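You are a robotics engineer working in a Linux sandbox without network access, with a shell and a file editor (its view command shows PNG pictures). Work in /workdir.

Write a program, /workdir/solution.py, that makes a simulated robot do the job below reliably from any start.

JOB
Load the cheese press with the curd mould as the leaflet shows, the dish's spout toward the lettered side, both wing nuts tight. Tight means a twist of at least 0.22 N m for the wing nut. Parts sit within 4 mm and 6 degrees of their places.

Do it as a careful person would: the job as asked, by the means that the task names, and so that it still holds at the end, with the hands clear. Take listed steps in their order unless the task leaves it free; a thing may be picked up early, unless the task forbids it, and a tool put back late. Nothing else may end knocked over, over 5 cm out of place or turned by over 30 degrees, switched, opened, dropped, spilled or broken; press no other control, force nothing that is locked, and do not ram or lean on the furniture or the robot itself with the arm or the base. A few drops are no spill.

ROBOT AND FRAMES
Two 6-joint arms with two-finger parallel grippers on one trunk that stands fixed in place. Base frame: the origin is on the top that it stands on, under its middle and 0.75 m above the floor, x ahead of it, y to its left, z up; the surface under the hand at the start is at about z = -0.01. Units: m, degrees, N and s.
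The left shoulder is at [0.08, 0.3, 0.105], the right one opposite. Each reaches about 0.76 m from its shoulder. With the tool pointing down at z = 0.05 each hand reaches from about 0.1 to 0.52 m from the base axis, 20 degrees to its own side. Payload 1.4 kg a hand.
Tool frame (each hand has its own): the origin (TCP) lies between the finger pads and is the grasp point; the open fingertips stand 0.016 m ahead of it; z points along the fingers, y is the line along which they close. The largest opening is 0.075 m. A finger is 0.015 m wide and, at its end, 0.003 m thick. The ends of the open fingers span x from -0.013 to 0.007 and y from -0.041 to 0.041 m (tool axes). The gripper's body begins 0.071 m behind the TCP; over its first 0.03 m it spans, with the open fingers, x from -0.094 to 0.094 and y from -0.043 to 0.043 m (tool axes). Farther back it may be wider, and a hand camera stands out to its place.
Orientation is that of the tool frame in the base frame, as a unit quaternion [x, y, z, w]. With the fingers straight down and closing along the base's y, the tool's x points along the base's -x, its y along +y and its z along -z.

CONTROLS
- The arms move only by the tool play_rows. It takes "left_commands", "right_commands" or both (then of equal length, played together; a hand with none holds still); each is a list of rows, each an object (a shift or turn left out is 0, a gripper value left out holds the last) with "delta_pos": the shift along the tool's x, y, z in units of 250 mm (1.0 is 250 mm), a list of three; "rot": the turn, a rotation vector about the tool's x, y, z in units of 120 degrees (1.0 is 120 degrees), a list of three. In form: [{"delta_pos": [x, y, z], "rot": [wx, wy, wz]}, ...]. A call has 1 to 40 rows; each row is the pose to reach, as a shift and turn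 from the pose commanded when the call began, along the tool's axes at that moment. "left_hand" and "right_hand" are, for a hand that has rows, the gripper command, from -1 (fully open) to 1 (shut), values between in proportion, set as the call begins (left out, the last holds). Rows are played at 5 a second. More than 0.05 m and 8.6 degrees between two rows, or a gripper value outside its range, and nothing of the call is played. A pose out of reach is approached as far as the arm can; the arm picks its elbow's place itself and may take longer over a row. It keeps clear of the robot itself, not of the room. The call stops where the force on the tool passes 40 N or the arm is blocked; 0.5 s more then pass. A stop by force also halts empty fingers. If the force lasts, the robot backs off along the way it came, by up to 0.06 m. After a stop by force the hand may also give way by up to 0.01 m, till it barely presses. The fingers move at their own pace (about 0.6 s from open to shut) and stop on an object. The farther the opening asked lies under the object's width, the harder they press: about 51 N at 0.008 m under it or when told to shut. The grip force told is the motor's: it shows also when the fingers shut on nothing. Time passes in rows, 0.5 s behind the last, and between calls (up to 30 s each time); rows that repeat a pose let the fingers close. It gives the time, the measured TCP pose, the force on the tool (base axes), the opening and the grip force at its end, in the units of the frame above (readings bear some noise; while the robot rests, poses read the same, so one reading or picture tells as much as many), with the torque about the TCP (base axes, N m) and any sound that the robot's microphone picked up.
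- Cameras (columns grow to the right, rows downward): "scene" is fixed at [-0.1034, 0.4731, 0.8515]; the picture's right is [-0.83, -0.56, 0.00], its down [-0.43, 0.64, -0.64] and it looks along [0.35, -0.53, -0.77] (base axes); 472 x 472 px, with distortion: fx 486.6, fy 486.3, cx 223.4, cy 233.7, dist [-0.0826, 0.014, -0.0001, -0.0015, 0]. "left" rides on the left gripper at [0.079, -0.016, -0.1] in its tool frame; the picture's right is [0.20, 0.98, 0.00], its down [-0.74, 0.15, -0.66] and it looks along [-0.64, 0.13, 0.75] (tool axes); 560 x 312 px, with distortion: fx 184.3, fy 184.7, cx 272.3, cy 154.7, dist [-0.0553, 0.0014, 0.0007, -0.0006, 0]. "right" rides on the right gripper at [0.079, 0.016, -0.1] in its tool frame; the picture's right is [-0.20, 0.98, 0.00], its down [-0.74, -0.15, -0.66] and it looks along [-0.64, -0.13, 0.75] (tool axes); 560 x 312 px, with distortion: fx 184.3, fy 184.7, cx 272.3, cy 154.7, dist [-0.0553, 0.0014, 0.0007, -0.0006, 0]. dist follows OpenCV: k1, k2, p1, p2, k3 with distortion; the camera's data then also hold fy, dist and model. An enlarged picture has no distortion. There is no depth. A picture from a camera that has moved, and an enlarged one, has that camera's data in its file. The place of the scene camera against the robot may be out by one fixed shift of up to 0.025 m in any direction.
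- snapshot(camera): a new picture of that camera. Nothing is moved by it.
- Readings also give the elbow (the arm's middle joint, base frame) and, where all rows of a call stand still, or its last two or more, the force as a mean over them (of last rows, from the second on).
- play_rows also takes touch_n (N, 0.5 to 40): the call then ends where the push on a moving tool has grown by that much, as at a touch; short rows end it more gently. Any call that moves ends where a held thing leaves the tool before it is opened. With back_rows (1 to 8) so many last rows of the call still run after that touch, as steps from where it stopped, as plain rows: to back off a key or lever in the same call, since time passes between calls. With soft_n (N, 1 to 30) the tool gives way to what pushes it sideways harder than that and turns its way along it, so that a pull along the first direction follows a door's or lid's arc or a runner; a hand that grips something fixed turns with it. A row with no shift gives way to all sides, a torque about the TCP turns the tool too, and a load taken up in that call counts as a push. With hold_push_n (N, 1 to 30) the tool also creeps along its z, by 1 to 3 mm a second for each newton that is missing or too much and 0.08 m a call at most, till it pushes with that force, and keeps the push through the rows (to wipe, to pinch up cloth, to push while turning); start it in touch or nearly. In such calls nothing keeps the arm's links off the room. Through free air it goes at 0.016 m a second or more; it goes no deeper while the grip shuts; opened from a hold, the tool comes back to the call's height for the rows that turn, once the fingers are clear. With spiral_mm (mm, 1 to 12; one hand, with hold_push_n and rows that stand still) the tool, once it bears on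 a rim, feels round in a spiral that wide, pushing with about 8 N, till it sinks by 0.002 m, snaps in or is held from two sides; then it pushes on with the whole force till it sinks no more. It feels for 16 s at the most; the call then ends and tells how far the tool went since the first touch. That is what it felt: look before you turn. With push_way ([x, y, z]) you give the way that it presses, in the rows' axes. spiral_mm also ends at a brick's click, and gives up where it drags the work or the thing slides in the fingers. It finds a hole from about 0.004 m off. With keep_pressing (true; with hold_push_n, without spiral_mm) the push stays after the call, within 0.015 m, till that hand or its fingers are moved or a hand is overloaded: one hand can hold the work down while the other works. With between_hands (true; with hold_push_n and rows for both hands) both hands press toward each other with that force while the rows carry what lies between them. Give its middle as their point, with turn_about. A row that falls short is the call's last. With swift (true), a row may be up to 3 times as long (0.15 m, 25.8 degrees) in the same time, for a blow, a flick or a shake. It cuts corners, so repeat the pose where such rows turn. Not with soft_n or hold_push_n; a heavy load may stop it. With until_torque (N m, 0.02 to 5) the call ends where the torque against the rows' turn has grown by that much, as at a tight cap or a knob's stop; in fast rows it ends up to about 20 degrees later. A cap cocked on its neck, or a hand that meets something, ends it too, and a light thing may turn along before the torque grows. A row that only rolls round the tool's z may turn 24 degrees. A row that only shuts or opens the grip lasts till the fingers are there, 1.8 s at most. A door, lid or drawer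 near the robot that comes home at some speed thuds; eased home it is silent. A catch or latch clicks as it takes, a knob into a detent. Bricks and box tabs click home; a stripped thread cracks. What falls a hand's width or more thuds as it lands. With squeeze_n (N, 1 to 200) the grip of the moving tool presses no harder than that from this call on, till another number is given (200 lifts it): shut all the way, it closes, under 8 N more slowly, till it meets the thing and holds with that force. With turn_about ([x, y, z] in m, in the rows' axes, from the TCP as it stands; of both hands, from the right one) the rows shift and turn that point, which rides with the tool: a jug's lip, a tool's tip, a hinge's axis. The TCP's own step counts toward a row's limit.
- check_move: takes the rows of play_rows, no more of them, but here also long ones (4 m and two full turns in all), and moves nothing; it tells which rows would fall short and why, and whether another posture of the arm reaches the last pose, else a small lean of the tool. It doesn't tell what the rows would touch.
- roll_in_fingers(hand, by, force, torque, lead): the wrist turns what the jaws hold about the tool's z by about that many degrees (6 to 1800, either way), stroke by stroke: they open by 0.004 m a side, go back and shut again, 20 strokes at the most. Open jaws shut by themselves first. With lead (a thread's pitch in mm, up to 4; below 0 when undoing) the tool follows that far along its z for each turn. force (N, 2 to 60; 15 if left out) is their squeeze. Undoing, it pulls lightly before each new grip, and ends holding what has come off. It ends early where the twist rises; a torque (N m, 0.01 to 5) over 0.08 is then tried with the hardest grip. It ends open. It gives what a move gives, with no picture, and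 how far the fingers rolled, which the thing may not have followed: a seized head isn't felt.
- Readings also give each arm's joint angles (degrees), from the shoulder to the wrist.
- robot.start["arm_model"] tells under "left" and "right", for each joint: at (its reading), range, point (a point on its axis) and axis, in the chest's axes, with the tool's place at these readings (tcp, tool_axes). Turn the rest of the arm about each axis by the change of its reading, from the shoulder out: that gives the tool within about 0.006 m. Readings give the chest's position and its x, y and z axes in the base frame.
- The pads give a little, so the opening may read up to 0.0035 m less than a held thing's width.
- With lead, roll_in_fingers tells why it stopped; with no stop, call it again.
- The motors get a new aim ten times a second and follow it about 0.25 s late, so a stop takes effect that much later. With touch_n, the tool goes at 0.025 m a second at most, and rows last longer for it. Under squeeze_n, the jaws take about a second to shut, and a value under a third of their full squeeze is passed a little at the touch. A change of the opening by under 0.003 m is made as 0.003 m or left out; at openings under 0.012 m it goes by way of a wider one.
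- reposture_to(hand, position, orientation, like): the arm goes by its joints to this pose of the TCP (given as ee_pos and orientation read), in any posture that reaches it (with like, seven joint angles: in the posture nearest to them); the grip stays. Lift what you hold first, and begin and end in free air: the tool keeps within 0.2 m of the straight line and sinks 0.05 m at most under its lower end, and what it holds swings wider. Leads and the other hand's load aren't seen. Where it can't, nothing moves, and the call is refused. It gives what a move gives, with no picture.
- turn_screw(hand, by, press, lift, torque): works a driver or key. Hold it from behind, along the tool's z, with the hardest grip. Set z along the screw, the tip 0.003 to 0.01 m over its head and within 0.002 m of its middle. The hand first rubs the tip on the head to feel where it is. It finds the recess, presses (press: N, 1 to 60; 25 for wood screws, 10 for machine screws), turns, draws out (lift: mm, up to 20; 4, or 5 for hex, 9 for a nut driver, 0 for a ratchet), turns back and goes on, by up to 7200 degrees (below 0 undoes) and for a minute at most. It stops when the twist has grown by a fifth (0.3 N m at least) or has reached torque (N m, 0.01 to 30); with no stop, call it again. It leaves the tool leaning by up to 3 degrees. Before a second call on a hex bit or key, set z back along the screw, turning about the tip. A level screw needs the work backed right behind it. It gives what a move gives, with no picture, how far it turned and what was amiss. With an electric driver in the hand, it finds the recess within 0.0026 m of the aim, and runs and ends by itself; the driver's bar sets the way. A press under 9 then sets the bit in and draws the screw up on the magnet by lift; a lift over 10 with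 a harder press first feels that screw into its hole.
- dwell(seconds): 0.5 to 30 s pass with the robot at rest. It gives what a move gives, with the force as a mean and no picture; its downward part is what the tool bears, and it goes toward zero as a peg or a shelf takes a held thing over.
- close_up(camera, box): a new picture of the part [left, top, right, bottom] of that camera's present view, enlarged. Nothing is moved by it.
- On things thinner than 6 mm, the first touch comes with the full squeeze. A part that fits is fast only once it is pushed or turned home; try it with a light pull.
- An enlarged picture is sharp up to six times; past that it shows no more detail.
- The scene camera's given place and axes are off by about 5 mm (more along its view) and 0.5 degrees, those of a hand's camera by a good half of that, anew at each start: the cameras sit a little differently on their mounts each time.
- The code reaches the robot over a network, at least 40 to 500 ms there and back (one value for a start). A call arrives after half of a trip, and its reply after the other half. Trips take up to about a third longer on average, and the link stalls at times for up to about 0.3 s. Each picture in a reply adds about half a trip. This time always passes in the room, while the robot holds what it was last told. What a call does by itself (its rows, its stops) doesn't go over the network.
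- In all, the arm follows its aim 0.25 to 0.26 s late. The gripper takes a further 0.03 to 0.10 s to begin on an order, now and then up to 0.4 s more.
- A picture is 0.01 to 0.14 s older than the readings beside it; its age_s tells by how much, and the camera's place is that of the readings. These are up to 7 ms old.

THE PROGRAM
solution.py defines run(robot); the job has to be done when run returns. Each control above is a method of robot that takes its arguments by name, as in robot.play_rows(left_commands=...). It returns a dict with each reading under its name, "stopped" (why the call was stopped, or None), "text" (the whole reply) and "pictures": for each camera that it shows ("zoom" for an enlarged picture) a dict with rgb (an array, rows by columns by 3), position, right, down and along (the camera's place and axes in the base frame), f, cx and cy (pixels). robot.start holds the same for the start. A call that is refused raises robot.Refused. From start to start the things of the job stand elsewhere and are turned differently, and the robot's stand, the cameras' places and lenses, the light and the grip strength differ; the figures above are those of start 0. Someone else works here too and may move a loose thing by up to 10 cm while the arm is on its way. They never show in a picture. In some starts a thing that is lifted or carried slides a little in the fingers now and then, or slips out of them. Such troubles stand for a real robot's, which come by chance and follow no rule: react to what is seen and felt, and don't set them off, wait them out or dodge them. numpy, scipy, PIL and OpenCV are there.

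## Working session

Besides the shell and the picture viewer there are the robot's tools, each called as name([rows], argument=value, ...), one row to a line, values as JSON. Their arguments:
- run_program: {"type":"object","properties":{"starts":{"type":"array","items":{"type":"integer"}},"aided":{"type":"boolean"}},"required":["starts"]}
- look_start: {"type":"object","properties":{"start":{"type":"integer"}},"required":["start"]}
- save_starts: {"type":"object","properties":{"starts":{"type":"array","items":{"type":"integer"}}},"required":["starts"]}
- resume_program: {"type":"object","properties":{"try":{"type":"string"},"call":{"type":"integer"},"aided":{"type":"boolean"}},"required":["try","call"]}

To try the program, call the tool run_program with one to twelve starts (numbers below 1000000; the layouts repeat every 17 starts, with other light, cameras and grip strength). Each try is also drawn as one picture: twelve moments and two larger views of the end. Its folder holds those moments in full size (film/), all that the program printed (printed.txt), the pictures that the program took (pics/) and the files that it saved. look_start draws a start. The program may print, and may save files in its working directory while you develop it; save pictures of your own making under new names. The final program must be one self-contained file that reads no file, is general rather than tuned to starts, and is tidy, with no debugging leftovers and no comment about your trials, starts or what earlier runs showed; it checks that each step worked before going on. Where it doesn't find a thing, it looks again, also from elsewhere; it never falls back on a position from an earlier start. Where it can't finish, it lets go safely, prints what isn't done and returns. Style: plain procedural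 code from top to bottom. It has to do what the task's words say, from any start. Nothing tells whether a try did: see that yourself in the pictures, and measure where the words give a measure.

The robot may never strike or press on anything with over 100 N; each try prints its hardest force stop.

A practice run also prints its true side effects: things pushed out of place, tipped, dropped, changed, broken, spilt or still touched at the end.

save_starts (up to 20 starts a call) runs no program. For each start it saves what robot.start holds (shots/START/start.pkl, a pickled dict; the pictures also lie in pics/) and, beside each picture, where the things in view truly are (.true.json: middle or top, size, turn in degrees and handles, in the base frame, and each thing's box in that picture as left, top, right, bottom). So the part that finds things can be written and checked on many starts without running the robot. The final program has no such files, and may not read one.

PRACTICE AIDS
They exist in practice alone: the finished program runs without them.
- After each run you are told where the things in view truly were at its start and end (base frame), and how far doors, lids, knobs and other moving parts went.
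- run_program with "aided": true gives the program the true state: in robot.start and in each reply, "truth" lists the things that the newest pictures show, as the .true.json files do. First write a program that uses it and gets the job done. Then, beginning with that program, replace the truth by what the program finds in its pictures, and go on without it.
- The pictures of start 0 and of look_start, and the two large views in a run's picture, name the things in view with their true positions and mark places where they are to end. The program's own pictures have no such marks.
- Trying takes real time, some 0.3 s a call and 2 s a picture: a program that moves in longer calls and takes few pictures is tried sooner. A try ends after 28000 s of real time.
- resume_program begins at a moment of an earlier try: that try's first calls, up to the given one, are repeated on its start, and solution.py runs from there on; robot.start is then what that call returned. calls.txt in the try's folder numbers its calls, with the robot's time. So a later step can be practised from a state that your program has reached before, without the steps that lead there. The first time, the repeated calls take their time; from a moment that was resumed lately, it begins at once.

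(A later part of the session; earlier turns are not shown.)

```bash
cd /workdir && ls && wc -l src/*.py dev/*.py && ls runs | tail -15
```

```text
dev
pics
runs
shots
solution.py
src
start0
tools
    88 src/a_geometry.py
   140 src/b_shapes.py
   223 src/c_vision.py
   115 src/d_kinematics.py
   193 src/e_space.py
   164 src/f_robot.py
   172 src/g_looking.py
   135 src/h_finding.py
    98 src/i_choosing.py
   296 src/j_handling.py
   163 src/k_screwing.py
     7 src/z_run.py
    36 dev/base0.py
    29 dev/base1.py
    25 dev/e1.py
    26 dev/e10.py
    19 dev/e11.py
     9 dev/e2.py
    30 dev/e3.py
    21 dev/e4.py
    28 dev/e5.py
    45 dev/e6.py
    23 dev/e7.py
    15 dev/e8.py
    12 dev/e9.py
    10 dev/log.py
    27 dev/n1.py
    22 dev/n2.py
    38 dev/n3.py
    89 dev/n4.py
    42 dev/n5.py
     7 dev/nlib.py
    74 dev/old_d_kinematics.py
    60 dev/trace.py
  2481 total
020_start3
021_start3
022_start3
023_start0
023_start10
023_start11
023_start12
023_start14
023_start16
023_start2
023_start4
023_start5
023_start7
023_start8
023_start9
```

```bash
cd /workdir && cat src/k_screwing.py dev/e8.py dev/nlib.py dev/trace.py dev/log.py
```

```text
# ---------------------------------------------------------------- the wing nuts

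PITCH = 0.00125
BITE = 0.0016  # how far a nut drops over its rod's end before the thread takes
CLEAR_OF_WINGS = 0.06
STROKE = 52  # degrees to either side of a stroke's middle
ASKEW = 38  # degrees by which the wings may stand off the jaws' faces while these grip the hub
TIGHT = 0.55  # N m as read: twice the twist asked for, and the wrist's friction


def sight_rod(robot, hand):
    """Looks at the held nut, its rod and the press; False if the nut is gone."""
    name = ARMS[hand]['load']
    rod = carry(seat_of(name), [(0, 0, 0), (0, 0, -0.01)])
    views = [close_up(robot, hand, np.vstack([rod, skin('nut', pose_of(name))[:, :3]]), 0.008)]
    if not check_hold(robot, hand, views):
        return False
    sight_press(robot, hand, views)
    return True


def start_thread(robot, name):
    """Sets the held nut on its rod and turns it till a light pull doesn't take it off; False if it got lost."""
    hand, swings = holder(name), np.arange(25, -25.1, -5)
    arm = ARMS[hand]
    tools = seat_of(name) @ turns(2, ANY_TURN[:, None] + swings[::5]) @ inv(arm['hold'])
    middle = seat_of(name) @ turn(z=ANY_TURN[np.argmin(np.minimum(strain(hand, name, tools, arm['release'], 0.004), 50).sum(1))])
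    goal = middle @ turn(z=swings[0])
    travel(robot, hand, angles(hand, holding_at(hand, shift(z=0.03) @ goal)))
    for attempt in range(4):
        for look, rise in enumerate((0.012, 0.003, 0.003, 0.003, 0.003)):
            if not sight_rod(robot, hand):
                lost(robot, hand)
                return False
            T = holding_at(hand, shift(z=rise) @ goal)
            if look and np.linalg.norm(gap(shift(z=rise) @ goal, pose_of(name))[:3] * (1, 1, 0.4)) < 0.0006 + 0.0002 * look:
                break
            settle(robot, hand, T, 0.0007 if look else 0.002, marks_of(hand), 3)
        ease(robot, hand, angles(hand, holding_at(hand, shift(z=-0.005) @ goal)), free=False)
        if attempt or lifted(hand, goal) > -BITE / 2:
            stir(robot, hand, shift(z=-0.006) @ goal, 0.002 + 0.001 * attempt)
        drive(robot, hand, [angles(hand, holding_at(hand, shift(z=-0.006) @ middle @ turn(z=a))) for a in swings], free=False)
        down = lifted(hand, goal)
        ease(robot, hand, angles(hand, holding_at(hand, shift(z=0.005) @ middle @ turn(z=swings[-1]))), free=False)
        if lifted(hand, goal) < down + 0.003:
            let_go(robot, hand)
            return True
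        glide(robot, hand, holding_at(hand, shift(z=0.02) @ goal))
    raise Trouble(f'the {name} does not take on its thread')


def on_rod(robot, hand, name, press_too=False):
    """Finds how the nut sits on its rod; False if it doesn't show there."""
    views = [look_at(robot, hand, name, 0.012)]
    if press_too:
        sight_press(robot, hand, views)
    for slack in (spread_of(0.0002, 0.0005, 0.3, 5), spread_of(0.0005, 0.002, 0.3, 90)):
        THINGS[name] = shift(*seat_of(name)[:2, 3], THINGS[name][2, 3]) @ turn(z=yaw_of(THINGS[name]))
        if observe(hand, name, slack, views, anew=slack[5, 5] > 100):
            return True
    return False


def best_stroke(name):
    """The hand that turns the nut most easily, and its tool's pose against the nut's foot in the middle of a stroke."""
    leans, found = np.arange(-35, 36, 5.0), []
    grip = turns(2, ANY_TURN)[:, None] @ shift(z=0.0065) @ DOWN @ turns(1, leans) @ shift(z=-TIP)
    for hand in HANDS:
        tools = shift(*THINGS[name][:3, 3]) @ turns(2, np.array([STROKE, 0, -STROKE]))[:, None, None] @ grip
        total = strain(hand, name, tools, CLEAR_OF_WINGS, 0.003, ['bar', 'press']).max(0) + (leans / 25) ** 2
        found.append((total.min(), hand, grip[np.unravel_index(np.argmin(total), total.shape)]))
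    return min(found, key=lambda choice: choice[0])[1:]


def twist(hand):
    return NOW[hand + '_wrist_torque'][2]


def screw_down(robot, name, most, snug=False):
    """Turns the nut by its hub, stroke by stroke, till it is tight or has gone so many degrees.

    Gives whether it is tight and how far it went. A snug nut is turned in short steps from the outset.
    """
    bearings_taken(robot, best_stroke(name)[0])
    hand, grip = best_stroke(name)

    def at(angle, rise=0.0):
        return leaned(hand, shift(*THINGS[name][:3, 3] + rise * UP) @ turn(z=angle) @ grip, THINGS[name][:3, 3], 2.0)

    def swung():
        return yaw_of(tool(hand) @ inv(grip))

    def swing(to, rise=0.0):
        return [at(angle, rise) for angle in np.linspace(swung(), to, int(abs(to - swung()) / 7.2) + 2)[1:]]

    jaws(robot, hand, CLEAR_OF_WINGS)
    travel(robot, hand, at(0, 0.035))
    turned, tight, rise = 0.0, False, 0.03
    seen = on_rod(robot, hand, name, True)
    while seen and not tight and turned < most - 10:
        wings = yaw_of(THINGS[name])
        first = STROKE if (wings - STROKE + ASKEW) % 180 < 2 * ASKEW + 3 else STROKE - (STROKE - wings - ASKEW) % 180
        drive(robot, hand, swing(first, rise), 1.45, wait=3, **jaws_at(hand, CLEAR_OF_WINGS))
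        if rise:
            glide(robot, hand, tool(hand, at(first)), 0.25)
        seen, rise = on_rod(robot, hand, name), 0.0
        slip = wrap(2 * (yaw_of(THINGS[name]) - wings)) / 2
        turned -= slip
        if not seen or abs(wrap(2 * (yaw_of(THINGS[name]) - swung()))) / 2 > ASKEW + 6:
            continue
        settle(robot, hand, tool(hand, at(first)), 0.0025, tries=2)
        before, last = swung(), max(-STROKE, first - most + turned)
        if snug:
            jaws(robot, hand, 0)
        else:
            snug = not drive(robot, hand, swing(last, -0.001), 1.45, free=False, wait=5, until_torque=0.35, **jaws_at(hand, 0))
        for angle in np.arange(swung() - 4, last - 2, -4.0) if snug else ():
            drive(robot, hand, [at(angle, -0.001)], free=False)
            tight = twist(hand) > TIGHT
            log('## step %.1f %.1f'%(before-angle,before-swung()),W(hand))
            if tight:
                break
        snug = twist(hand) > 0.25
        log('## stroke %.0f'%turned,W(hand))
        turned += before - swung()
        THINGS[name] = THINGS[name] @ shift(z=PITCH * (swung() - before) / 360) @ turn(z=swung() - before)
    jaws(robot, hand, CLEAR_OF_WINGS)
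    glide(robot, hand, shift(z=0.04) @ tool(hand))
    if not seen:
        raise Trouble(f'the {name} is not on its rod')
    return tight, turned


def fit_nut(robot, name):
    """Puts the nut on its rod and runs it down to where the level bar's top is."""
    for _ in range(8):
        if get(robot, name) and start_thread(robot, name):
            PLACED.append(name)
            return screw_down(robot, name, 360 * (ROD_TOP - BITE - SEAT['bar'][1] - height_of('bar')) / PITCH - 50)
    raise Trouble(f'the {name} cannot be brought to its rod')


def pair_nuts():
    """Gives each nut the rod that it is more easily brought to."""
    one, other = PARTS[5:]
    totals = []
    for _ in range(2):
        totals.append(sum(min(best_grip(name, seat_of(name), ANY_TURN, True)[0], 9) for name in (one, other)))
        THINGS[one], THINGS[other] = THINGS[other], THINGS[one]
    if totals[1] < totals[0]:
        THINGS[one], THINGS[other] = THINGS[other], THINGS[one]


def tighten(robot):
    """Tightens the nuts by turns till neither goes any farther."""
    for count, name in enumerate(PARTS[:4:-1] * 3):
        tight, turned = screw_down(robot, name, 900, snug=count > 0)
        if not tight:
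            raise Trouble(f'the {name} does not get tight')
        if count > 1 and turned < 25:
            return
def run(robot):
    try:
        wake(robot);survey(robot)
        for name in PARTS[:5]:
            stack(robot,name)
            checkpoint(name)
        pair_nuts()
        for name in PARTS[5:]:
            fit_nut(robot,name)
            checkpoint(name)
        tighten(robot)
        log('ALL DONE')
        for hand in HANDS: park(robot,hand)
    except Exception: log(traceback.format_exc())
    save()
def nut_truth():
    return [(t['yaw'],t['tilt'],t['foot_top_z'][0]) for t in NOW.get('truth') or [] if t['name']=='wing nut' and t['centre'][2]>.05]
def W(h): return 'F%s M%s o%.1f'%(np.round(NOW[h+'_contact_force']),np.round(NOW[h+'_wrist_torque'],2),ARMS[h]['opening']*1e3)
tr('on_rod',lambda r,robot,h,n,*a:'%s %s %s'%(r,pose(inv(THINGS['press'])@THINGS[n]),nut_truth()))
tr('start_thread',lambda r,robot,n:'%s'%r)
tr('screw_down',lambda r,robot,n,*a,**k:'%s %s %.0f'%(n,*r))
tr('best_stroke',lambda r,n:'%s b%.0f'%(r[0],tilt_of(r[1]@DOWN)))
import functools,copy
DEPTH=[0]
def tr(name,show):
    f=globals()[name]
    @functools.wraps(f)
    def w(*a,**k):
        DEPTH[0]+=1
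        try: r=f(*a,**k)
        finally: DEPTH[0]-=1
        try:
            s=show(r,*a,**k)
            if s is not None: log(' '*DEPTH[0]+name,s)
        except Exception: log('trace',name,traceback.format_exc())
        return r
    globals()[name]=w
def pose(T): return '%s y%.1f t%.1f'%(mm(T[:3,3]),yaw_of(T),tilt_of(T))
def _pic(r,robot,camera,*a,**k):
    r['n']=len(VIEWS);keep(camera,r,fits=[]);return None
tr('close_up',_pic);tr('snapshot',_pic)
def _fit(r,views,name,T,cov,*a,**k):
    for v in views: VIEWS[v['n']]['fits'].append((name,T,cov,r[0],r[1],v['T']))
    return '#%s %s share %.2f step %s'%(','.join(str(v['n']) for v in views),name,r[1],mm(gap(T,r[0])))
tr('fit_part',_fit)
def _best(r,view,body,T,cov,*a,**k):
    if body is SHAPES['press']: return _fit(r,view,'press',T,cov)
tr('best_fit',_best)
CALLS=[0]
def _note(r,reply):
    CALLS[0]+=1
    if reply.get('stopped'): return 'STOP %s | %s'%(reply['stopped'],reply['text'][:300].replace('\n',' '))
    for k in reply:
        if 'sound' in k and reply[k]: return 'SOUND %s'%reply[k]
tr('note',_note)
def F(h): return 'F%s'%np.round(NOW[h+'_contact_force'])
tr('settle',lambda r,robot,h,T,*a,**k:'%s off %.1f %s'%(h,r*1e3,mm(gap(T,tool(h)))))
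tr('glide',lambda r,robot,h,T,*a,**k:'%s %s miss %s %s'%(h,r,mm(gap(T,tool(h))),F(h)))
tr('ease',lambda r,robot,h,q,free=True,**k:None if free else '%s miss %s %s'%(h,mm(gap(tool(h,q),tool(h))),F(h)))
tr('travel',lambda r,robot,h,q,*a,**k:'%s %s q%s miss %s'%(h,r,q.round(0),mm(gap(tool(h,q),tool(h)))))
tr('jaws',lambda r,robot,h,o,*a,**k:'%s %.3f -> %.4f %.0fN call %d'%(h,o,ARMS[h]['opening'],NOW[h+'_grip_force'],CALLS[0]))
tr('check_hold',lambda r,robot,h,*a,**k:'%s part %s'%(r,pose(inv(THINGS['press'])@tool(h)@ARMS[h]['hold'])))
tr('observe',lambda r,h,n,*a,**k:'%s %s %s'%(n,r,pose(inv(THINGS['press'])@THINGS[n])))
tr('identify',lambda r,robot,c,n,T:'%s %s %s'%(c,n,pose(THINGS[n]) if n in THINGS else 'no'))
tr('sight_press',lambda r,robot,h,*a:'%s %s'%(r is not None,ERRORS['mean'][ARMS[h]['offsets']].round(1)))
tr('best_grip',lambda r,n,*a,**k:'%s %.1f %s b%.0f'%(n,r[0],r[1],tilt_of(r[2]@DOWN)))
tr('take',lambda r,robot,n,*a:'%s %s'%(n,r))
tr('sink',lambda r,robot,h,seat,d:'%s lifted %.1f of %.0f'%(r,1e3*lifted(h,seat),1e3*d))
tr('stir',lambda r,robot,h,T,rad:'%s %s'%(mm(gap(T,pose_of(ARMS[h]['load']))),F(h)))
tr('seated',lambda r,robot,h,n:'%s %s %s'%(n,r,[t for t in truths() if n in t[0]]))
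tr('stopover',lambda r,n:'%s %.1f %s'%(n,r[0],r[1] is not None and pose(r[1])))
tr('lost',lambda *a:'')
tr('steady',lambda r,robot,h:ARMS[h]['halt'])
def checkpoint(tag):
    log('CHECKPOINT',tag,'call',CALLS[0]-1)
    pickle.dump(dict(ARMS=ARMS,ERRORS=ERRORS,THINGS=THINGS,CAMERAS=CAMERAS,PLACED=PLACED),open('state_%s.pkl'%tag.replace(' ','_'),'wb'))
def resume(robot,path):
    S=pickle.load(open(path,'rb'))
    for k,v in S.items(): globals()[k].extend(v) if k=='PLACED' else globals()[k].update(v)
    note(robot.start)
def truths():
    return [(t['name'],t['centre'],t['yaw']) for t in NOW.get('truth') or []]
import pickle,time,traceback
np.set_printoptions(precision=4,suppress=True,linewidth=200)
LOGF=open('log.txt','w')
def log(*a): print('[%6.1f]'%NOW.get('time',0),*a,file=LOGF,flush=True)
def mm(g): return (np.asarray(g)*[1e3,1e3,1e3,1,1,1][:len(g)]).round(1)
VIEWS=[]
def keep(tag,view,**more):
    VIEWS.append(dict(more,tag=tag,n=NPIC[0],view={k:v for k,v in view.items() if k not in('lab','rgb')},rgb=cv2.imencode('.jpg',(view['rgb']*255).round().astype(np.uint8),[cv2.IMWRITE_JPEG_QUALITY,94])[1],things=dict(THINGS),errors=dict(ERRORS),arms=pickle.loads(pickle.dumps(ARMS)),truth=NOW.get('truth')))
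NPIC=[0]
def save(): pickle.dump(VIEWS,open('views.pkl','wb'))
```

```bash
cd /workdir && cat src/a_geometry.py src/b_shapes.py src/d_kinematics.py src/e_space.py
```

```text
"""Loads the cheese press: dish, mould, follower, block, bar and two wing nuts.

Every part has a small model of its edges. The scene camera finds the parts on
the table; the hand cameras fit the models again from close by, so that each
grip and each placing is steered by what the hand itself sees.
"""
import cv2
import numpy as np
from scipy.spatial import ConvexHull
from scipy.spatial.transform import Rotation

# ---------------------------------------------------------------- frames

UP = np.array([0.0, 0.0, 1.0])
DOWN = np.diag([-1.0, 1.0, -1.0, 1.0])


def shift(x=0.0, y=0.0, z=0.0):
    T = np.eye(4)
    T[:3, 3] = x, y, z
    return T


def turn(x=0.0, y=0.0, z=0.0):
    """The frame turned by a rotation vector in degrees."""
    T = np.eye(4)
    T[:3, :3] = cv2.Rodrigues(np.radians([x, y, z]))[0]
    return T


def turns(axis, degrees):
    """A frame for each of the angles, turned about the x, y or z axis (0, 1 or 2)."""
    a = np.radians(degrees)
    T = np.tile(np.eye(4), np.shape(a) + (1, 1))
    i, j = (axis + 1) % 3, (axis + 2) % 3
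    T[..., i, i] = T[..., j, j] = np.cos(a)
    T[..., i, j], T[..., j, i] = -np.sin(a), np.sin(a)
    return T


def inv(T):
    U = np.eye(4)
    U[:3, :3] = T[:3, :3].T
    U[:3, 3] = -T[:3, :3].T @ T[:3, 3]
    return U


def carry(T, points):
    return np.asarray(points) @ T[:3, :3].T + T[:3, 3]


def rotvec(T):
    return Rotation.from_matrix(T[:3, :3]).as_rotvec(degrees=True)


def yaw_of(T):
    return np.degrees(np.arctan2(T[1, 0] - T[0, 1], T[0, 0] + T[1, 1]))


def tilt_of(T):
    return np.degrees(np.arccos(np.clip(T[2, 2], -1, 1)))


def upright(T, z=None):
    """The frame T stood level, at height z if given."""
    return shift(T[0, 3], T[1, 3], T[2, 3] if z is None else z) @ turn(z=yaw_of(T))


def nudged(T, step):
    """T moved about its own origin by a shift (m) and a turn (degrees) in the outer axes."""
    U = turn(*step[3:]) @ T
    U[:3, 3] = T[:3, 3] + step[:3]
    return U


def gap(A, B):
    """The step for nudged() that takes A to B."""
    return np.r_[B[:3, 3] - A[:3, 3], rotvec(B @ inv(A))]


def wrap(angle):
    return (angle + 180) % 360 - 180


def unit(v):
    return v / np.maximum(np.linalg.norm(v, axis=-1, keepdims=True), 1e-12)


# ---------------------------------------------------------------- shapes
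# A part's frame lies in the middle of its foot, z up. An edge is a set of rows
# (point, tangent, outward direction, radius, facing, light):
#   radius  above 0 for the axis of a round body whose two contours are meant
#   facing  1 or -1 if it shows only where its outward side faces the eye or faces away
#   light   1 or -1 if the outer or the inner side is known to be the lighter one

BASE_TOP, ROD_TOP, ROD_Y = 0.030, 0.170, 0.095


def ring(r, z, facing=0, light=0, y=0.0, n=None):
    a = np.linspace(0, 2 * np.pi, n or max(16, int(r * 1300)), endpoint=False)
    c, s, o = np.cos(a), np.sin(a), np.zeros(len(a))
    return np.c_[r * c, y + r * s, o + z, -s, c, o, c, s, o, o, o + facing, o + light]


def line(p, q, out, facing=0, light=0, radius=0.0, pitch=0.005):
    p, q = np.array(p, float), np.array(q, float)
    n = max(3, int(np.linalg.norm(q - p) / pitch))
    points = p + np.outer((np.arange(n) + 0.5) / n, q - p)
    return np.c_[points, np.tile(np.r_[unit(q - p), out, radius, facing, light], (n, 1))]


def tube(p, q, radius, light=0, pitch=0.005):
    return np.vstack([line(p, q, (0, 0, 0), 0, light, s * radius, pitch) for s in (1, -1)])


def oblong(a, b, z, edge, **how):
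    """The four sides of a level rectangle with half sides a and b, made by edge()."""
    sides = [((s * a, -b, z), (s * a, b, z), (s, 0, 0)) for s in (1, -1)]
    sides += [((-a, s * b, z), (a, s * b, z), (0, s, 0)) for s in (1, -1)]
    return np.vstack([edge(*(side if edge is line else side[:2]), **how) for side in sides])


def corners(xs, ys, zs):
    return np.array([(x, y, z) for x in xs for y in ys for z in zs], float)


def shape(edges, cans=(), lumps=()):
    """cans are upright tubes (y, inner r, outer r, foot, top), lumps convex sets of points."""
    return dict(edges=np.vstack(edges) if len(edges) else np.zeros((0, 12)), cans=list(cans),
                lumps=[np.unique(ConvexHull(p).equations.round(6), axis=0) for p in lumps])


def wing_edges():
    edges = []
    for s in (1, -1):
        for (r0, z0), (r1, z1) in zip(WING, WING[1:]):
            out = unit(np.array([s * (z1 - z0), 0, r0 - r1]))
            edges += [line((s * r0, y, z0), (s * r1, y, z1), out, pitch=0.002) for y in (0.0018, -0.0018)]
    return edges


def board_edges():
    corner = carry(BOARD, [(0, -0.21, 0), (0, -0.21, 0.297), (0, 0.21, 0.297), (0, 0.21, 0)])
    return [line(p, q, unit(p + q - 2 * corner.mean(0)), pitch=0.008) for p, q in zip(corner, np.roll(corner, 1, 0))]


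RODS = (ROD_Y, -ROD_Y)
WING = np.array([(8, 4), (13.8, 4), (21.2, 13), (21.1, 16.5), (19.3, 21.7), (17.3, 23.3), (12.6, 22.8), (8, 13.4)]) / 1000
BOARD = shift(z=0.008) @ turn(y=30.5)
SPOUT = [line((0.060, s * y, 0.020), (0.088, s * y, 0.020), (0, s, 0), light=k, pitch=0.002)
         for s in (1, -1) for y, k in ((0.011, -1), (0.009, 1))]
SHAPES = dict(
    leaflet=shape(board_edges(), [], [carry(BOARD, corners((0.001, 0.01), (-0.21, 0.21), (0, 0.297)))]),
    press=shape(
        [oblong(0.067, 0.127, 0.027, tube, radius=0.003),
         oblong(0.069, 0.129, 0.029, line, facing=1, light=-1, pitch=0.012),
         ring(0.066, 0.034, -1), ring(0.0592, 0.034, 1), ring(0.0592, 0.030, -1, -1), ring(0.066, 0.030, 1, 1)]
        + [ring(0.0085, 0.032, y=y) for y in RODS]
        + [tube((0, y, 0.04), (0, y, 0.168), 0.004) for y in RODS]
        + [ring(0.003, ROD_TOP, light=-1, y=y) for y in RODS],
        [(y, 0, 0.0038, 0.03, 0.169) for y in RODS],
        [corners((-0.068, 0.068), (-0.128, 0.128), (0, 0.0285))]),
    dish=shape(
        [ring(0.058, 0.020, light=-1), ring(0.0562, 0.020, light=1), ring(0.0445, 0.0025, -1, -1),
         ring(0.045, 0.007, -1, 1), ring(0.058, 0.0025, 1)] + SPOUT,
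        [(0, 0.0565, 0.0578, 0, 0.0197), (0, 0, 0.0578, 0, 0.002)],
        [corners((0.058, 0.088), (-0.0105, 0.0105), (0.011, 0.019))]),
    mould=shape(
        [ring(0.0425, 0.080, light=-1), ring(0.040, 0.080, light=1), ring(0.0425, 0.001, 1),
         tube((0, 0, 0.004), (0, 0, 0.078), 0.0425)],
        [(0, 0.0403, 0.0422, 0, 0.0797), (0, 0, 0.0422, 0, 0.052)]),
    follower=shape(
        [ring(0.038, 0.008, light=0), ring(0.038, 0.0015, 1), ring(0.009, 0.028, light=-1),
         ring(0.011, 0.008, 1, 1), tube((0, 0, 0.010), (0, 0, 0.026), 0.011, 1, 0.003)],
        [(0, 0, 0.0377, 0, 0.0077), (0, 0, 0.0107, 0, 0.026)]),
    block=shape(
        [ring(0.0237, 0.050, n=60), ring(0.024, 0.0005, 1, n=60), tube((0, 0, 0.002), (0, 0, 0.048), 0.024, pitch=0.003)],
        [(0, 0, 0.0235, 0, 0.0495)]),
    bar=shape(
        [oblong(0.019, 0.120, 0.018, line, light=0, pitch=0.004), oblong(0.019, 0.120, 0.0, line, facing=1, pitch=0.008)]
        + [ring(0.005, 0.018, light=1, y=y, n=20) for y in RODS],
        [], [corners((-0.0187, 0.0187), (-0.1197, 0.1197), (0, 0.0177))]),
    nut=shape(
        [ring(0.0042, 0.013, light=1, n=24), ring(0.0078, 0.013, light=-1, n=24), ring(0.012, 0.002, -1, n=32),
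         ring(0.012, 0.0, 1, n=32)] + wing_edges(),
        [(0, 0, 0.0076, 0, 0.0127), (0, 0, 0.0117, 0, 0.0017)],
        [np.array([(s * r, y, z) for y in (-0.0016, 0.0016) for r, z in 0.97 * WING + 0.0004]) for s in (1, -1)]))


def outline(body, eye):
    """Points, tangents, outward directions and light sides of the edges as seen from eye."""
    e = body['edges']
    P, along, out = e[:, :3].copy(), e[:, 3:6], e[:, 6:9].copy()
    k = e[:, 9] != 0
    sight = eye - P[k]
    sight -= along[k] * np.sum(sight * along[k], 1, keepdims=True)
    lean = np.minimum(np.abs(e[k, 9:10]) / np.linalg.norm(sight, axis=1, keepdims=True), 0.99)
    out[k] = np.sign(e[k, 9:10]) * np.cross(along[k], unit(sight)) * np.sqrt(1 - lean ** 2) + unit(sight) * lean
    P[k] += np.abs(e[k, 9:10]) * out[k]
    shown = e[:, 10] * np.sum(out * (eye - P), 1) >= 0
    shown &= ~hidden(body, eye, P)
    return P[shown], along[shown], out[shown], e[shown, 11]


def hidden(body, eye, P):
    """Which of the points P the body hides from eye (all in the body's frame)."""
    ray = eye - P
    ray = np.where(np.abs(ray) < 1e-9, 1e-9, ray)
    result = np.zeros(len(P), bool)
    for y, inner, outer, foot, top in body['cans']:
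        slab = np.sort([(foot - P[:, 2]) / ray[:, 2], (top - P[:, 2]) / ray[:, 2]], axis=0)
        off = P[:, :2] - (0, y)
        a = np.sum(ray[:, :2] ** 2, 1)
        mid = -np.sum(off * ray[:, :2], 1) / a
        miss = np.sum(off ** 2, 1) / a - mid ** 2
        wide, narrow = (np.sqrt(np.maximum(r * r / a - miss, 0)) for r in (outer, inner))
        first = np.maximum(np.maximum(slab[0], mid - wide), 0)
        last = np.minimum(np.minimum(slab[1], mid + wide), 1)
        result |= (first < last) & ((first < mid - narrow) | (last > mid + narrow))
    for planes in body['lumps']:
        rate = ray @ planes[:, :3].T
        cut = -(P @ planes[:, :3].T + planes[:, 3]) / np.where(np.abs(rate) < 1e-12, 1e-12, rate)
        first = np.maximum(np.where(rate < 0, cut, 0).max(1), 0)
        last = np.minimum(np.where(rate >= 0, cut, 1).min(1), 1)
        result |= first < last
    return result


# ---------------------------------------------------------------- the arms' reach
# The world's frame is the scene camera's, with the table at z = 0. ERRORS holds
# what is known of the robot's place in it, and for each arm of the shift and the
# joint offsets in its readings; every fit in a hand camera's picture improves it.

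HANDS = ('left', 'right')
ARMS = {}
ERRORS = {}


def other_than(hand):
    return HANDS[1 - HANDS.index(hand)]


def learn_arms(start):
    """Takes the link lengths and joint ranges from the robot's own model."""
    of_arm = [0.005, 0.005, 0.003, 0.8, 0.7, 1.3, 2.6, 1.7, 2.5]
    causes = np.diag(np.r_[0.014, 0.014, 0.004, of_arm, of_arm])
    for hand, side, first in zip(HANDS, (1, -1), (3, 12)):
        model = start['arm_model'][hand]
        point = np.array(model['point']) + start['chest position']
        tcp = np.array(model['tcp']) + start['chest position']
        axes, bend_axis = np.array(model['tool_axes']), np.array(model['axis'][5])
        wrist = point[5] + bend_axis * ((point[6] - point[5]) @ bend_axis)
        fore = point[4] - point[3]
        ARMS[hand] = dict(
            foot=point[0, :2], shoulder=(np.linalg.norm(point[1, :2] - point[0, :2]), point[1, 2]),
            upper=np.linalg.norm(point[3] - point[1]), fore=np.linalg.norm(fore),
            crank=np.degrees(np.arctan2(np.hypot(*fore[:2]), fore[2])) - model['at'][1] - model['at'][3],
            link=np.linalg.norm(wrist - point[4]), wrist=axes @ (wrist - tcp),
            range=np.array(model['range'])[[0, 1, 3, 4, 5, 6]].T, side=side,
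            shift=slice(first, first + 3), offsets=slice(first + 3, first + 9))
        # Straight ahead of the shoulder, the readings place the fingertips well in spite of the offsets.
        arm, ahead = ARMS[hand], joints(hand, shift(0.38, 0.3 * side, 0.1) @ DOWN)
        levers = links(hand, ahead + np.eye(6))[1][:, :3, 3] - links(hand, ahead)[1][:3, 3]
        causes[arm['shift']] -= levers.T @ causes[arm['offsets']]
    ERRORS.update(mean=np.r_[0, 0, 0.005, np.zeros(18)], cov=causes @ causes.T)


def links(hand, q):
    """The places of shoulder, elbow and both wrist joints, and the tool's pose, in the robot's frame."""
    arm = ARMS[hand]
    side, q = arm['side'], np.asarray(q, float)
    swing = np.radians(-side * q[..., :1])
    out = np.concatenate([np.cos(swing), np.sin(swing), 0 * swing], -1)
    places = [np.r_[arm['foot'], arm['shoulder'][1]] + arm['shoulder'][0] * out]
    slopes = np.cumsum(q[..., 1:4], -1) + (0, arm['crank'], 0)
    for k, length in enumerate((arm['upper'], arm['fore'], arm['link'])):
        slope = np.radians(slopes[..., k:k + 1])
        places.append(places[-1] + length * (out * np.sin(slope) + UP * np.cos(slope)))
    T = turns(2, -side * q[..., 0]) @ turns(1, slopes[..., 2]) @ turns(0, side * (90 - q[..., 4])) @ turns(2, -side * q[..., 5])
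    T[..., :3, 3] = places[-1] - T[..., :3, :3] @ arm['wrist']
    return np.stack(places, -2), T


def joints(hand, T):
    """The joint angles for tool poses T in the robot's frame."""
    arm = ARMS[hand]
    W = T[..., :3, :3] @ arm['wrist'] + T[..., :3, 3]
    away = W[..., :2] - arm['foot']
    radius = np.linalg.norm(away, axis=-1)
    out = np.concatenate([away / radius[..., None], 0 * W[..., :1]], -1)
    across = np.cross(UP, out)
    x, y, z = (T[..., :3, k] for k in range(3))
    pitch = np.arctan2(np.sum(z * out, -1), z[..., 2]) % (2 * np.pi)
    bend = np.arcsin(np.clip(np.sum(z * across, -1), -1, 1))
    roll = np.arctan2(np.sum(x * across, -1), np.sum(y * across, -1))
    r = radius - arm['link'] * np.sin(pitch) - arm['shoulder'][0]
    h = W[..., 2] - arm['link'] * np.cos(pitch) - arm['shoulder'][1]
    a, b = arm['upper'], arm['fore']
    stretch = (r * r + h * h - a * a - b * b) / (2 * a * b)
    elbow = np.arccos(np.clip(stretch, -1, 1))
    lift = np.arctan2(r, h) - np.arctan2(b * np.sin(elbow), a + b * np.cos(elbow))
    side, crank = arm['side'], np.radians(arm['crank'])
    return np.degrees(np.stack([-side * np.arctan2(out[..., 1], out[..., 0]), lift, elbow - crank,
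                                pitch - lift - elbow + crank, np.pi / 2 + side * bend, -side * roll], -1))


def stand(hand=None, errors=None):
    """The robot's frame in the world, or that of an arm's readings."""
    errors = ERRORS['mean'] if errors is None else errors
    return shift(*errors[:3] + (errors[ARMS[hand]['shift']] if hand else 0))


def tool(hand, q=None, errors=None):
    """Where the tool truly is in the world at the joint readings q (the present ones if left out)."""
    errors = ERRORS['mean'] if errors is None else errors
    q = ARMS[hand]['q'] if q is None else q
    return stand(hand, errors) @ links(hand, q + errors[ARMS[hand]['offsets']])[1]


def angles(hand, T):
    """The joint readings at which the tool is at the world poses T."""
    return joints(hand, inv(stand(hand)) @ T) - ERRORS['mean'][ARMS[hand]['offsets']]


def spare(hand, q):
    """By how many degrees the joints stay within their ranges, and short of a stretched elbow."""
    low, high = ARMS[hand]['range']
    return np.minimum(q - low - (0, 0, 8, 0, 0, 0), high - q).min(-1)


def bearing(hand, p):
    away = np.asarray(p)[..., :2] - ARMS[hand]['foot'] - ERRORS['mean'][:2]
    return np.degrees(np.arctan2(away[..., 1], away[..., 0]))


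def leaned(hand, T, about=None, room=3.0):
    """The joint readings for T, tipped outward about a point as far as the wrist needs to reach it."""
    about = T[:3, 3] if about is None else about
    way = turn(z=bearing(hand, carry(T, ARMS[hand]['wrist'])))
    q = angles(hand, shift(*about) @ way @ turns(1, -np.arange(0, 60.1, 0.5)) @ inv(way) @ shift(*-about) @ T)
    return q[np.argmax(np.minimum(spare(hand, q * (0, 1, 1, 1, 1, 0)), room))]


# ---------------------------------------------------------------- room to move
# A solid is a frame and an upright prism in it: the half sides a and b of its
# plan, the radius by which that is rounded outward, and its height.

THINGS = {}
BULK = dict(
    press=[(shift(), 0.07, 0.13, 0, 0.034), (shift(), 0.012, 0.155, 0, 0.008)]
    + [(shift(y=y), 0, 0, 0.004, ROD_TOP) for y in RODS],
    dish=[(shift(), 0, 0, 0.058, 0.02), (shift(0.073, 0, 0.011), 0.015, 0.011, 0, 0.009)],
    mould=[(shift(), 0, 0, 0.0425, 0.08)],
    follower=[(shift(), 0, 0, 0.038, 0.008), (shift(), 0, 0, 0.011, 0.028)],
    block=[(shift(), 0, 0, 0.024, 0.05)],
    bar=[(shift(), 0.019, 0.12, 0, 0.018)],
    nut=[(shift(), 0, 0, 0.012, 0.013), (shift(z=0.003), 0.0195, 0, 0.002, 0.0205)],
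    leaflet=[(BOARD @ shift(0.03), 0.035, 0.215, 0, 0.3), (shift(0.095), 0.1, 0.215, 0, 0.01)])
PARTS = ('dish', 'mould', 'follower', 'block', 'bar', 'first nut', 'second nut')
PLACED = []


def kind_of(name):
    return name.split()[-1]


def pose_of(name):
    return next((tool(hand) @ arm['hold'] for hand, arm in ARMS.items() if arm['load'] == name), THINGS[name])


def height_of(name):
    return max(frame[2, 3] + height for frame, *_, height in BULK[kind_of(name)])


def beam(p, q, radius):
    """A round solid from p to q."""
    z = unit(np.subtract(q, p))
    x = unit(np.cross(z, (0.1, 1.0, 0.01)))
    T = shift(*p)
    T[:3, :3] = np.c_[x, np.cross(z, x), z]
    return T, 0, 0, radius, np.linalg.norm(np.subtract(q, p))


def arm_beams(hand, q=None):
    q = ARMS[hand]['q'] if q is None else q
    places = carry(stand(hand), links(hand, q + ERRORS['mean'][ARMS[hand]['offsets']])[0])
    ends = carry(tool(hand, q), [(-0.044, 0, -0.2), (-0.044, 0, -0.09), (-0.02, 0, -0.03), (-0.09, 0, -0.078),
                                 (0.005, 0, -0.078), (0.1, 0, -0.11)])
    return [beam(places[0], places[1], 0.045), beam(places[1] + 0.02 * UP, places[2], 0.05),
            beam(places[2], places[3], 0.045), beam(ends[0], ends[1], 0.04), beam(ends[1], ends[2], 0.05),
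            beam(ends[3], ends[4], 0.045), beam(ends[1], ends[5], 0.015)]


def fixtures(more=0.0):
    """The camera's pole and the arms' feet, their upright parts thicker by more."""
    here = stand()
    found = [(here @ shift(z=-0.01), 0, 0, 0.058, 0.055), beam(*carry(here, [(0, 0, 0), (-0.01, 0, 0.12)]), 0.04),
             beam(*carry(here, [(0, 0, 0.05), (-0.1, 0, 0.6)]), 0.035 + more)]
    for hand in HANDS:
        foot = here @ shift(*ARMS[hand]['foot'], -0.01)
        found += [(foot, 0.037, 0.1, 0, 0.028), (foot, 0, 0, 0.048 + more, 0.15)]
    return found


def solids(hand=None, skip=()):
    """Everything that the hand must keep clear of, but for the things in skip."""
    found = fixtures(0.01) + [beam for other in HANDS if hand not in (None, other) for beam in arm_beams(other)]
    if 'table' not in skip:
        found.append((shift(z=-0.1), 2, 2, 0, 0.1))
    for name, T in THINGS.items():
        if name not in skip:
            found += [(T @ frame, *sizes) for frame, *sizes in BULK[kind_of(name)]]
    return found


def distance(P, obstacles):
    """How far each of the points lies outside the solids."""
    result = np.full(P.shape[:-1], 1.0, np.float32)
    P = P.astype(np.float32)
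    for T, a, b, radius, height in obstacles:
        U = inv(T).astype(np.float32)
        x, y, z = (P @ U[k, :3] + U[k, 3] for k in range(3))
        x, y = np.abs(x) - a, np.abs(y) - b
        side = np.hypot(np.maximum(x, 0), np.maximum(y, 0)) + np.minimum(np.maximum(x, y), 0) - radius
        end = np.maximum(-z, z - height)
        result = np.minimum(result, np.hypot(np.maximum(side, 0), np.maximum(end, 0)) + np.minimum(np.maximum(side, end), 0))
    return result


def finger_balls(opening):
    half = [(0.0005, 0.0015, 0.012, 0.004), (0.002, 0.002, 0.002, 0.005), (-0.009, 0.001, 0.001, 0.005),
            (0.001, 0.003, -0.013, 0.007), (-0.02, 0.002, -0.014, 0.006), (-0.002, 0.006, -0.031, 0.01),
            (-0.033, 0.003, -0.031, 0.008), (-0.006, 0.011, -0.052, 0.014), (-0.05, 0.003, -0.049, 0.01),
            (-0.075, 0.003, -0.058, 0.01)]
    return np.array([(x, s * (opening / 2 + y), z, r) for x, y, z, r in half for s in (1, -1)])


def body_balls(hand):
    eye = ARMS[hand]['mount'][:3, 3]
    return np.array([(x, y, -0.077, 0.014) for x in np.linspace(-0.082, -0.005, 5) for y in (-0.031, -0.01, 0.01, 0.031)]
                    + [(-0.045, 0, z, 0.033) for z in (-0.11, -0.14, -0.17)]
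                    + [(x, eye[1] * (x + 0.02) / 0.1, -0.113, 0.012) for x in (-0.005, 0.015, 0.035, 0.055, 0.072)]
                    + [(0.088, eye[1], -0.11, 0.02)])


def skin(kind, T):
    """Points, as balls without a radius, all over a part at pose T."""
    points = []
    for frame, a, b, radius, height in BULK[kind]:
        plan = np.array([(u, v) for u in np.linspace(-a - radius, a + radius, int((a + radius) / 0.011) + 2)
                         for v in np.linspace(-b - radius, b + radius, int((b + radius) / 0.011) + 2)])
        core = np.clip(plan, (-a, -b), (a, b))
        plan = core + unit(plan - core) * np.minimum(np.linalg.norm(plan - core, axis=1, keepdims=True), radius)
        points += [carry(frame, np.c_[plan, np.full(len(plan), z)]) for z in np.linspace(0, height, int(height / 0.04) + 2)]
    points = carry(T, np.vstack(points))
    return np.c_[points, np.zeros(len(points))]


def ball_room(T, balls, obstacles):
    """For each tool pose T, the least room that the balls riding on it leave."""
    P = balls[:, :3] @ np.swapaxes(T[..., :3, :3], -1, -2) + T[..., None, :3, 3]
    return (distance(P, obstacles) - balls[:, 3]).min(-1)


def arm_room(hand, q, obstacles):
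    """For each row of joint readings, the least room around the gripper's body and the arm's links."""
    places = carry(stand(hand), links(hand, q + ERRORS['mean'][ARMS[hand]['offsets']])[0])
    shoulder, elbow, wrist, bend = (places[..., k:k + 1, :] for k in range(4))
    T, balls = tool(hand, q), body_balls(hand)
    motor = bend + 0.06 * unit(np.cross(T[..., None, :3, 2], np.cross(bend - wrist, wrist - elbow)))
    on_links = np.concatenate([elbow + (wrist - elbow) * np.linspace(0, 1, 6)[:, None], bend, motor], -2)
    P = balls[:, :3] @ np.swapaxes(T[..., :3, :3], -1, -2) + T[..., None, :3, 3]
    upper = elbow - shoulder
    nearest = shoulder + upper * np.clip(np.sum((P - shoulder) * upper, -1) / ARMS[hand]['upper'] ** 2, 0, 1)[..., None]
    own = np.linalg.norm(P - nearest, axis=-1) - balls[:, 3] - 0.052
    return np.min([ball_room(T, balls, obstacles), own.min(-1), distance(on_links, obstacles).min(-1) - 0.038], 0)


def paced(hand, path, pace):
    """The path of joint angles with steps put in, so that none is longer than pace times a plain row."""
    rows = [path[0]]
    for a, b in zip(path, path[1:]):
        T = links(hand, np.linspace(a, b, 5))[1]
        shifts = np.linalg.norm(np.diff(T[:, :3, 3], axis=0), axis=1)
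        turned = np.degrees(np.linalg.norm(np.diff(T[:, :3, :3], axis=0), axis=(1, 2))) / np.sqrt(2)
        count = 4 * max(shifts.max() / 0.03, turned.max() / 5.4, np.abs(b - a).max() / 32) / pace
        rows += list(np.linspace(a, b, max(1, int(np.ceil(count))) + 1)[1:])
    return np.array(rows)


def ways_to(hand, goal):
    """Some paths to the joint readings goal: straight, over the top at several heights, and bowed in or out."""
    def displaced(q, height, outward=0.0):
        T = tool(hand, q)
        way = turn(z=bearing(hand, T[:3, 3]))[:3, 0]
        return leaned(hand, shift(*(outward * way + max(height - T[2, 3], 0) * UP)) @ T)

    start = ARMS[hand]['q']
    ways, up, down = [[start, goal]], [start], [goal]
    for height in np.arange(min(tool(hand, q)[2, 3] for q in (start, goal)) + 0.025, 0.36, 0.025):
        up = up + [displaced(start, height)] * int(height > tool(hand, start)[2, 3])
        down = [displaced(goal, height)] * int(height > tool(hand, goal)[2, 3]) + down
        ways += [up + [goal], [start] + down, up + down]
        for outward in (-0.14, -0.07, 0.07):
            bow = [displaced(up[-1] + (down[0] - up[-1]) * share, height, outward) for share in (0.2, 0.8)]
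            ways += [up + bow + down, [start] + bow + [goal], up + bow + [goal], [start] + bow + down]
    return [paced(hand, np.array(way), 0.6) for way in ways if spare(hand, np.array(way)[1:-1]).min(initial=9) > 2]


def route(hand, goal, margin=0.028):
    """The shortest way to the joint readings goal that keeps clear of everything, or None."""
    arm = ARMS[hand]
    balls, obstacles = finger_balls(arm['opening']), solids(hand, [arm['load']])
    if arm['load']:
        balls = np.vstack([balls, skin(kind_of(arm['load']), arm['hold'])])
    # A loose part may have been put anywhere since it was seen, so the way keeps above them all if it can.
    clutter = [(shift(), 2, 2, 0, max([0] + [height_of(name) for name in PARTS if name not in PLACED + [arm['load']]]))]

    def need(room, slope, most):
        return np.minimum(np.minimum(room[0] + slope, room[-1] + slope[-1] - slope) - 0.002, most)

    best, least = None, 0.5
    for way in sorted(ways_to(hand, goal), key=len):
        T = tool(hand, way)
        room = np.minimum(ball_room(T, balls, obstacles), arm_room(hand, way, obstacles))
        wanted = need(room, 0.002 * np.arange(len(way)), margin)
        height = ball_room(T, balls, clutter)
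        gone = np.r_[0, np.cumsum(np.linalg.norm(np.diff(T[:, :2, 3], axis=0), axis=1))]
        short = max(np.max((wanted - room) / np.maximum(wanted, 0.005)), np.max(need(height, 0.6 * gone, 0.015) - height) / 0.2)
        if short < least:
            best, least = way[1:], short
        if short < 0.02:
            break
    return best
```

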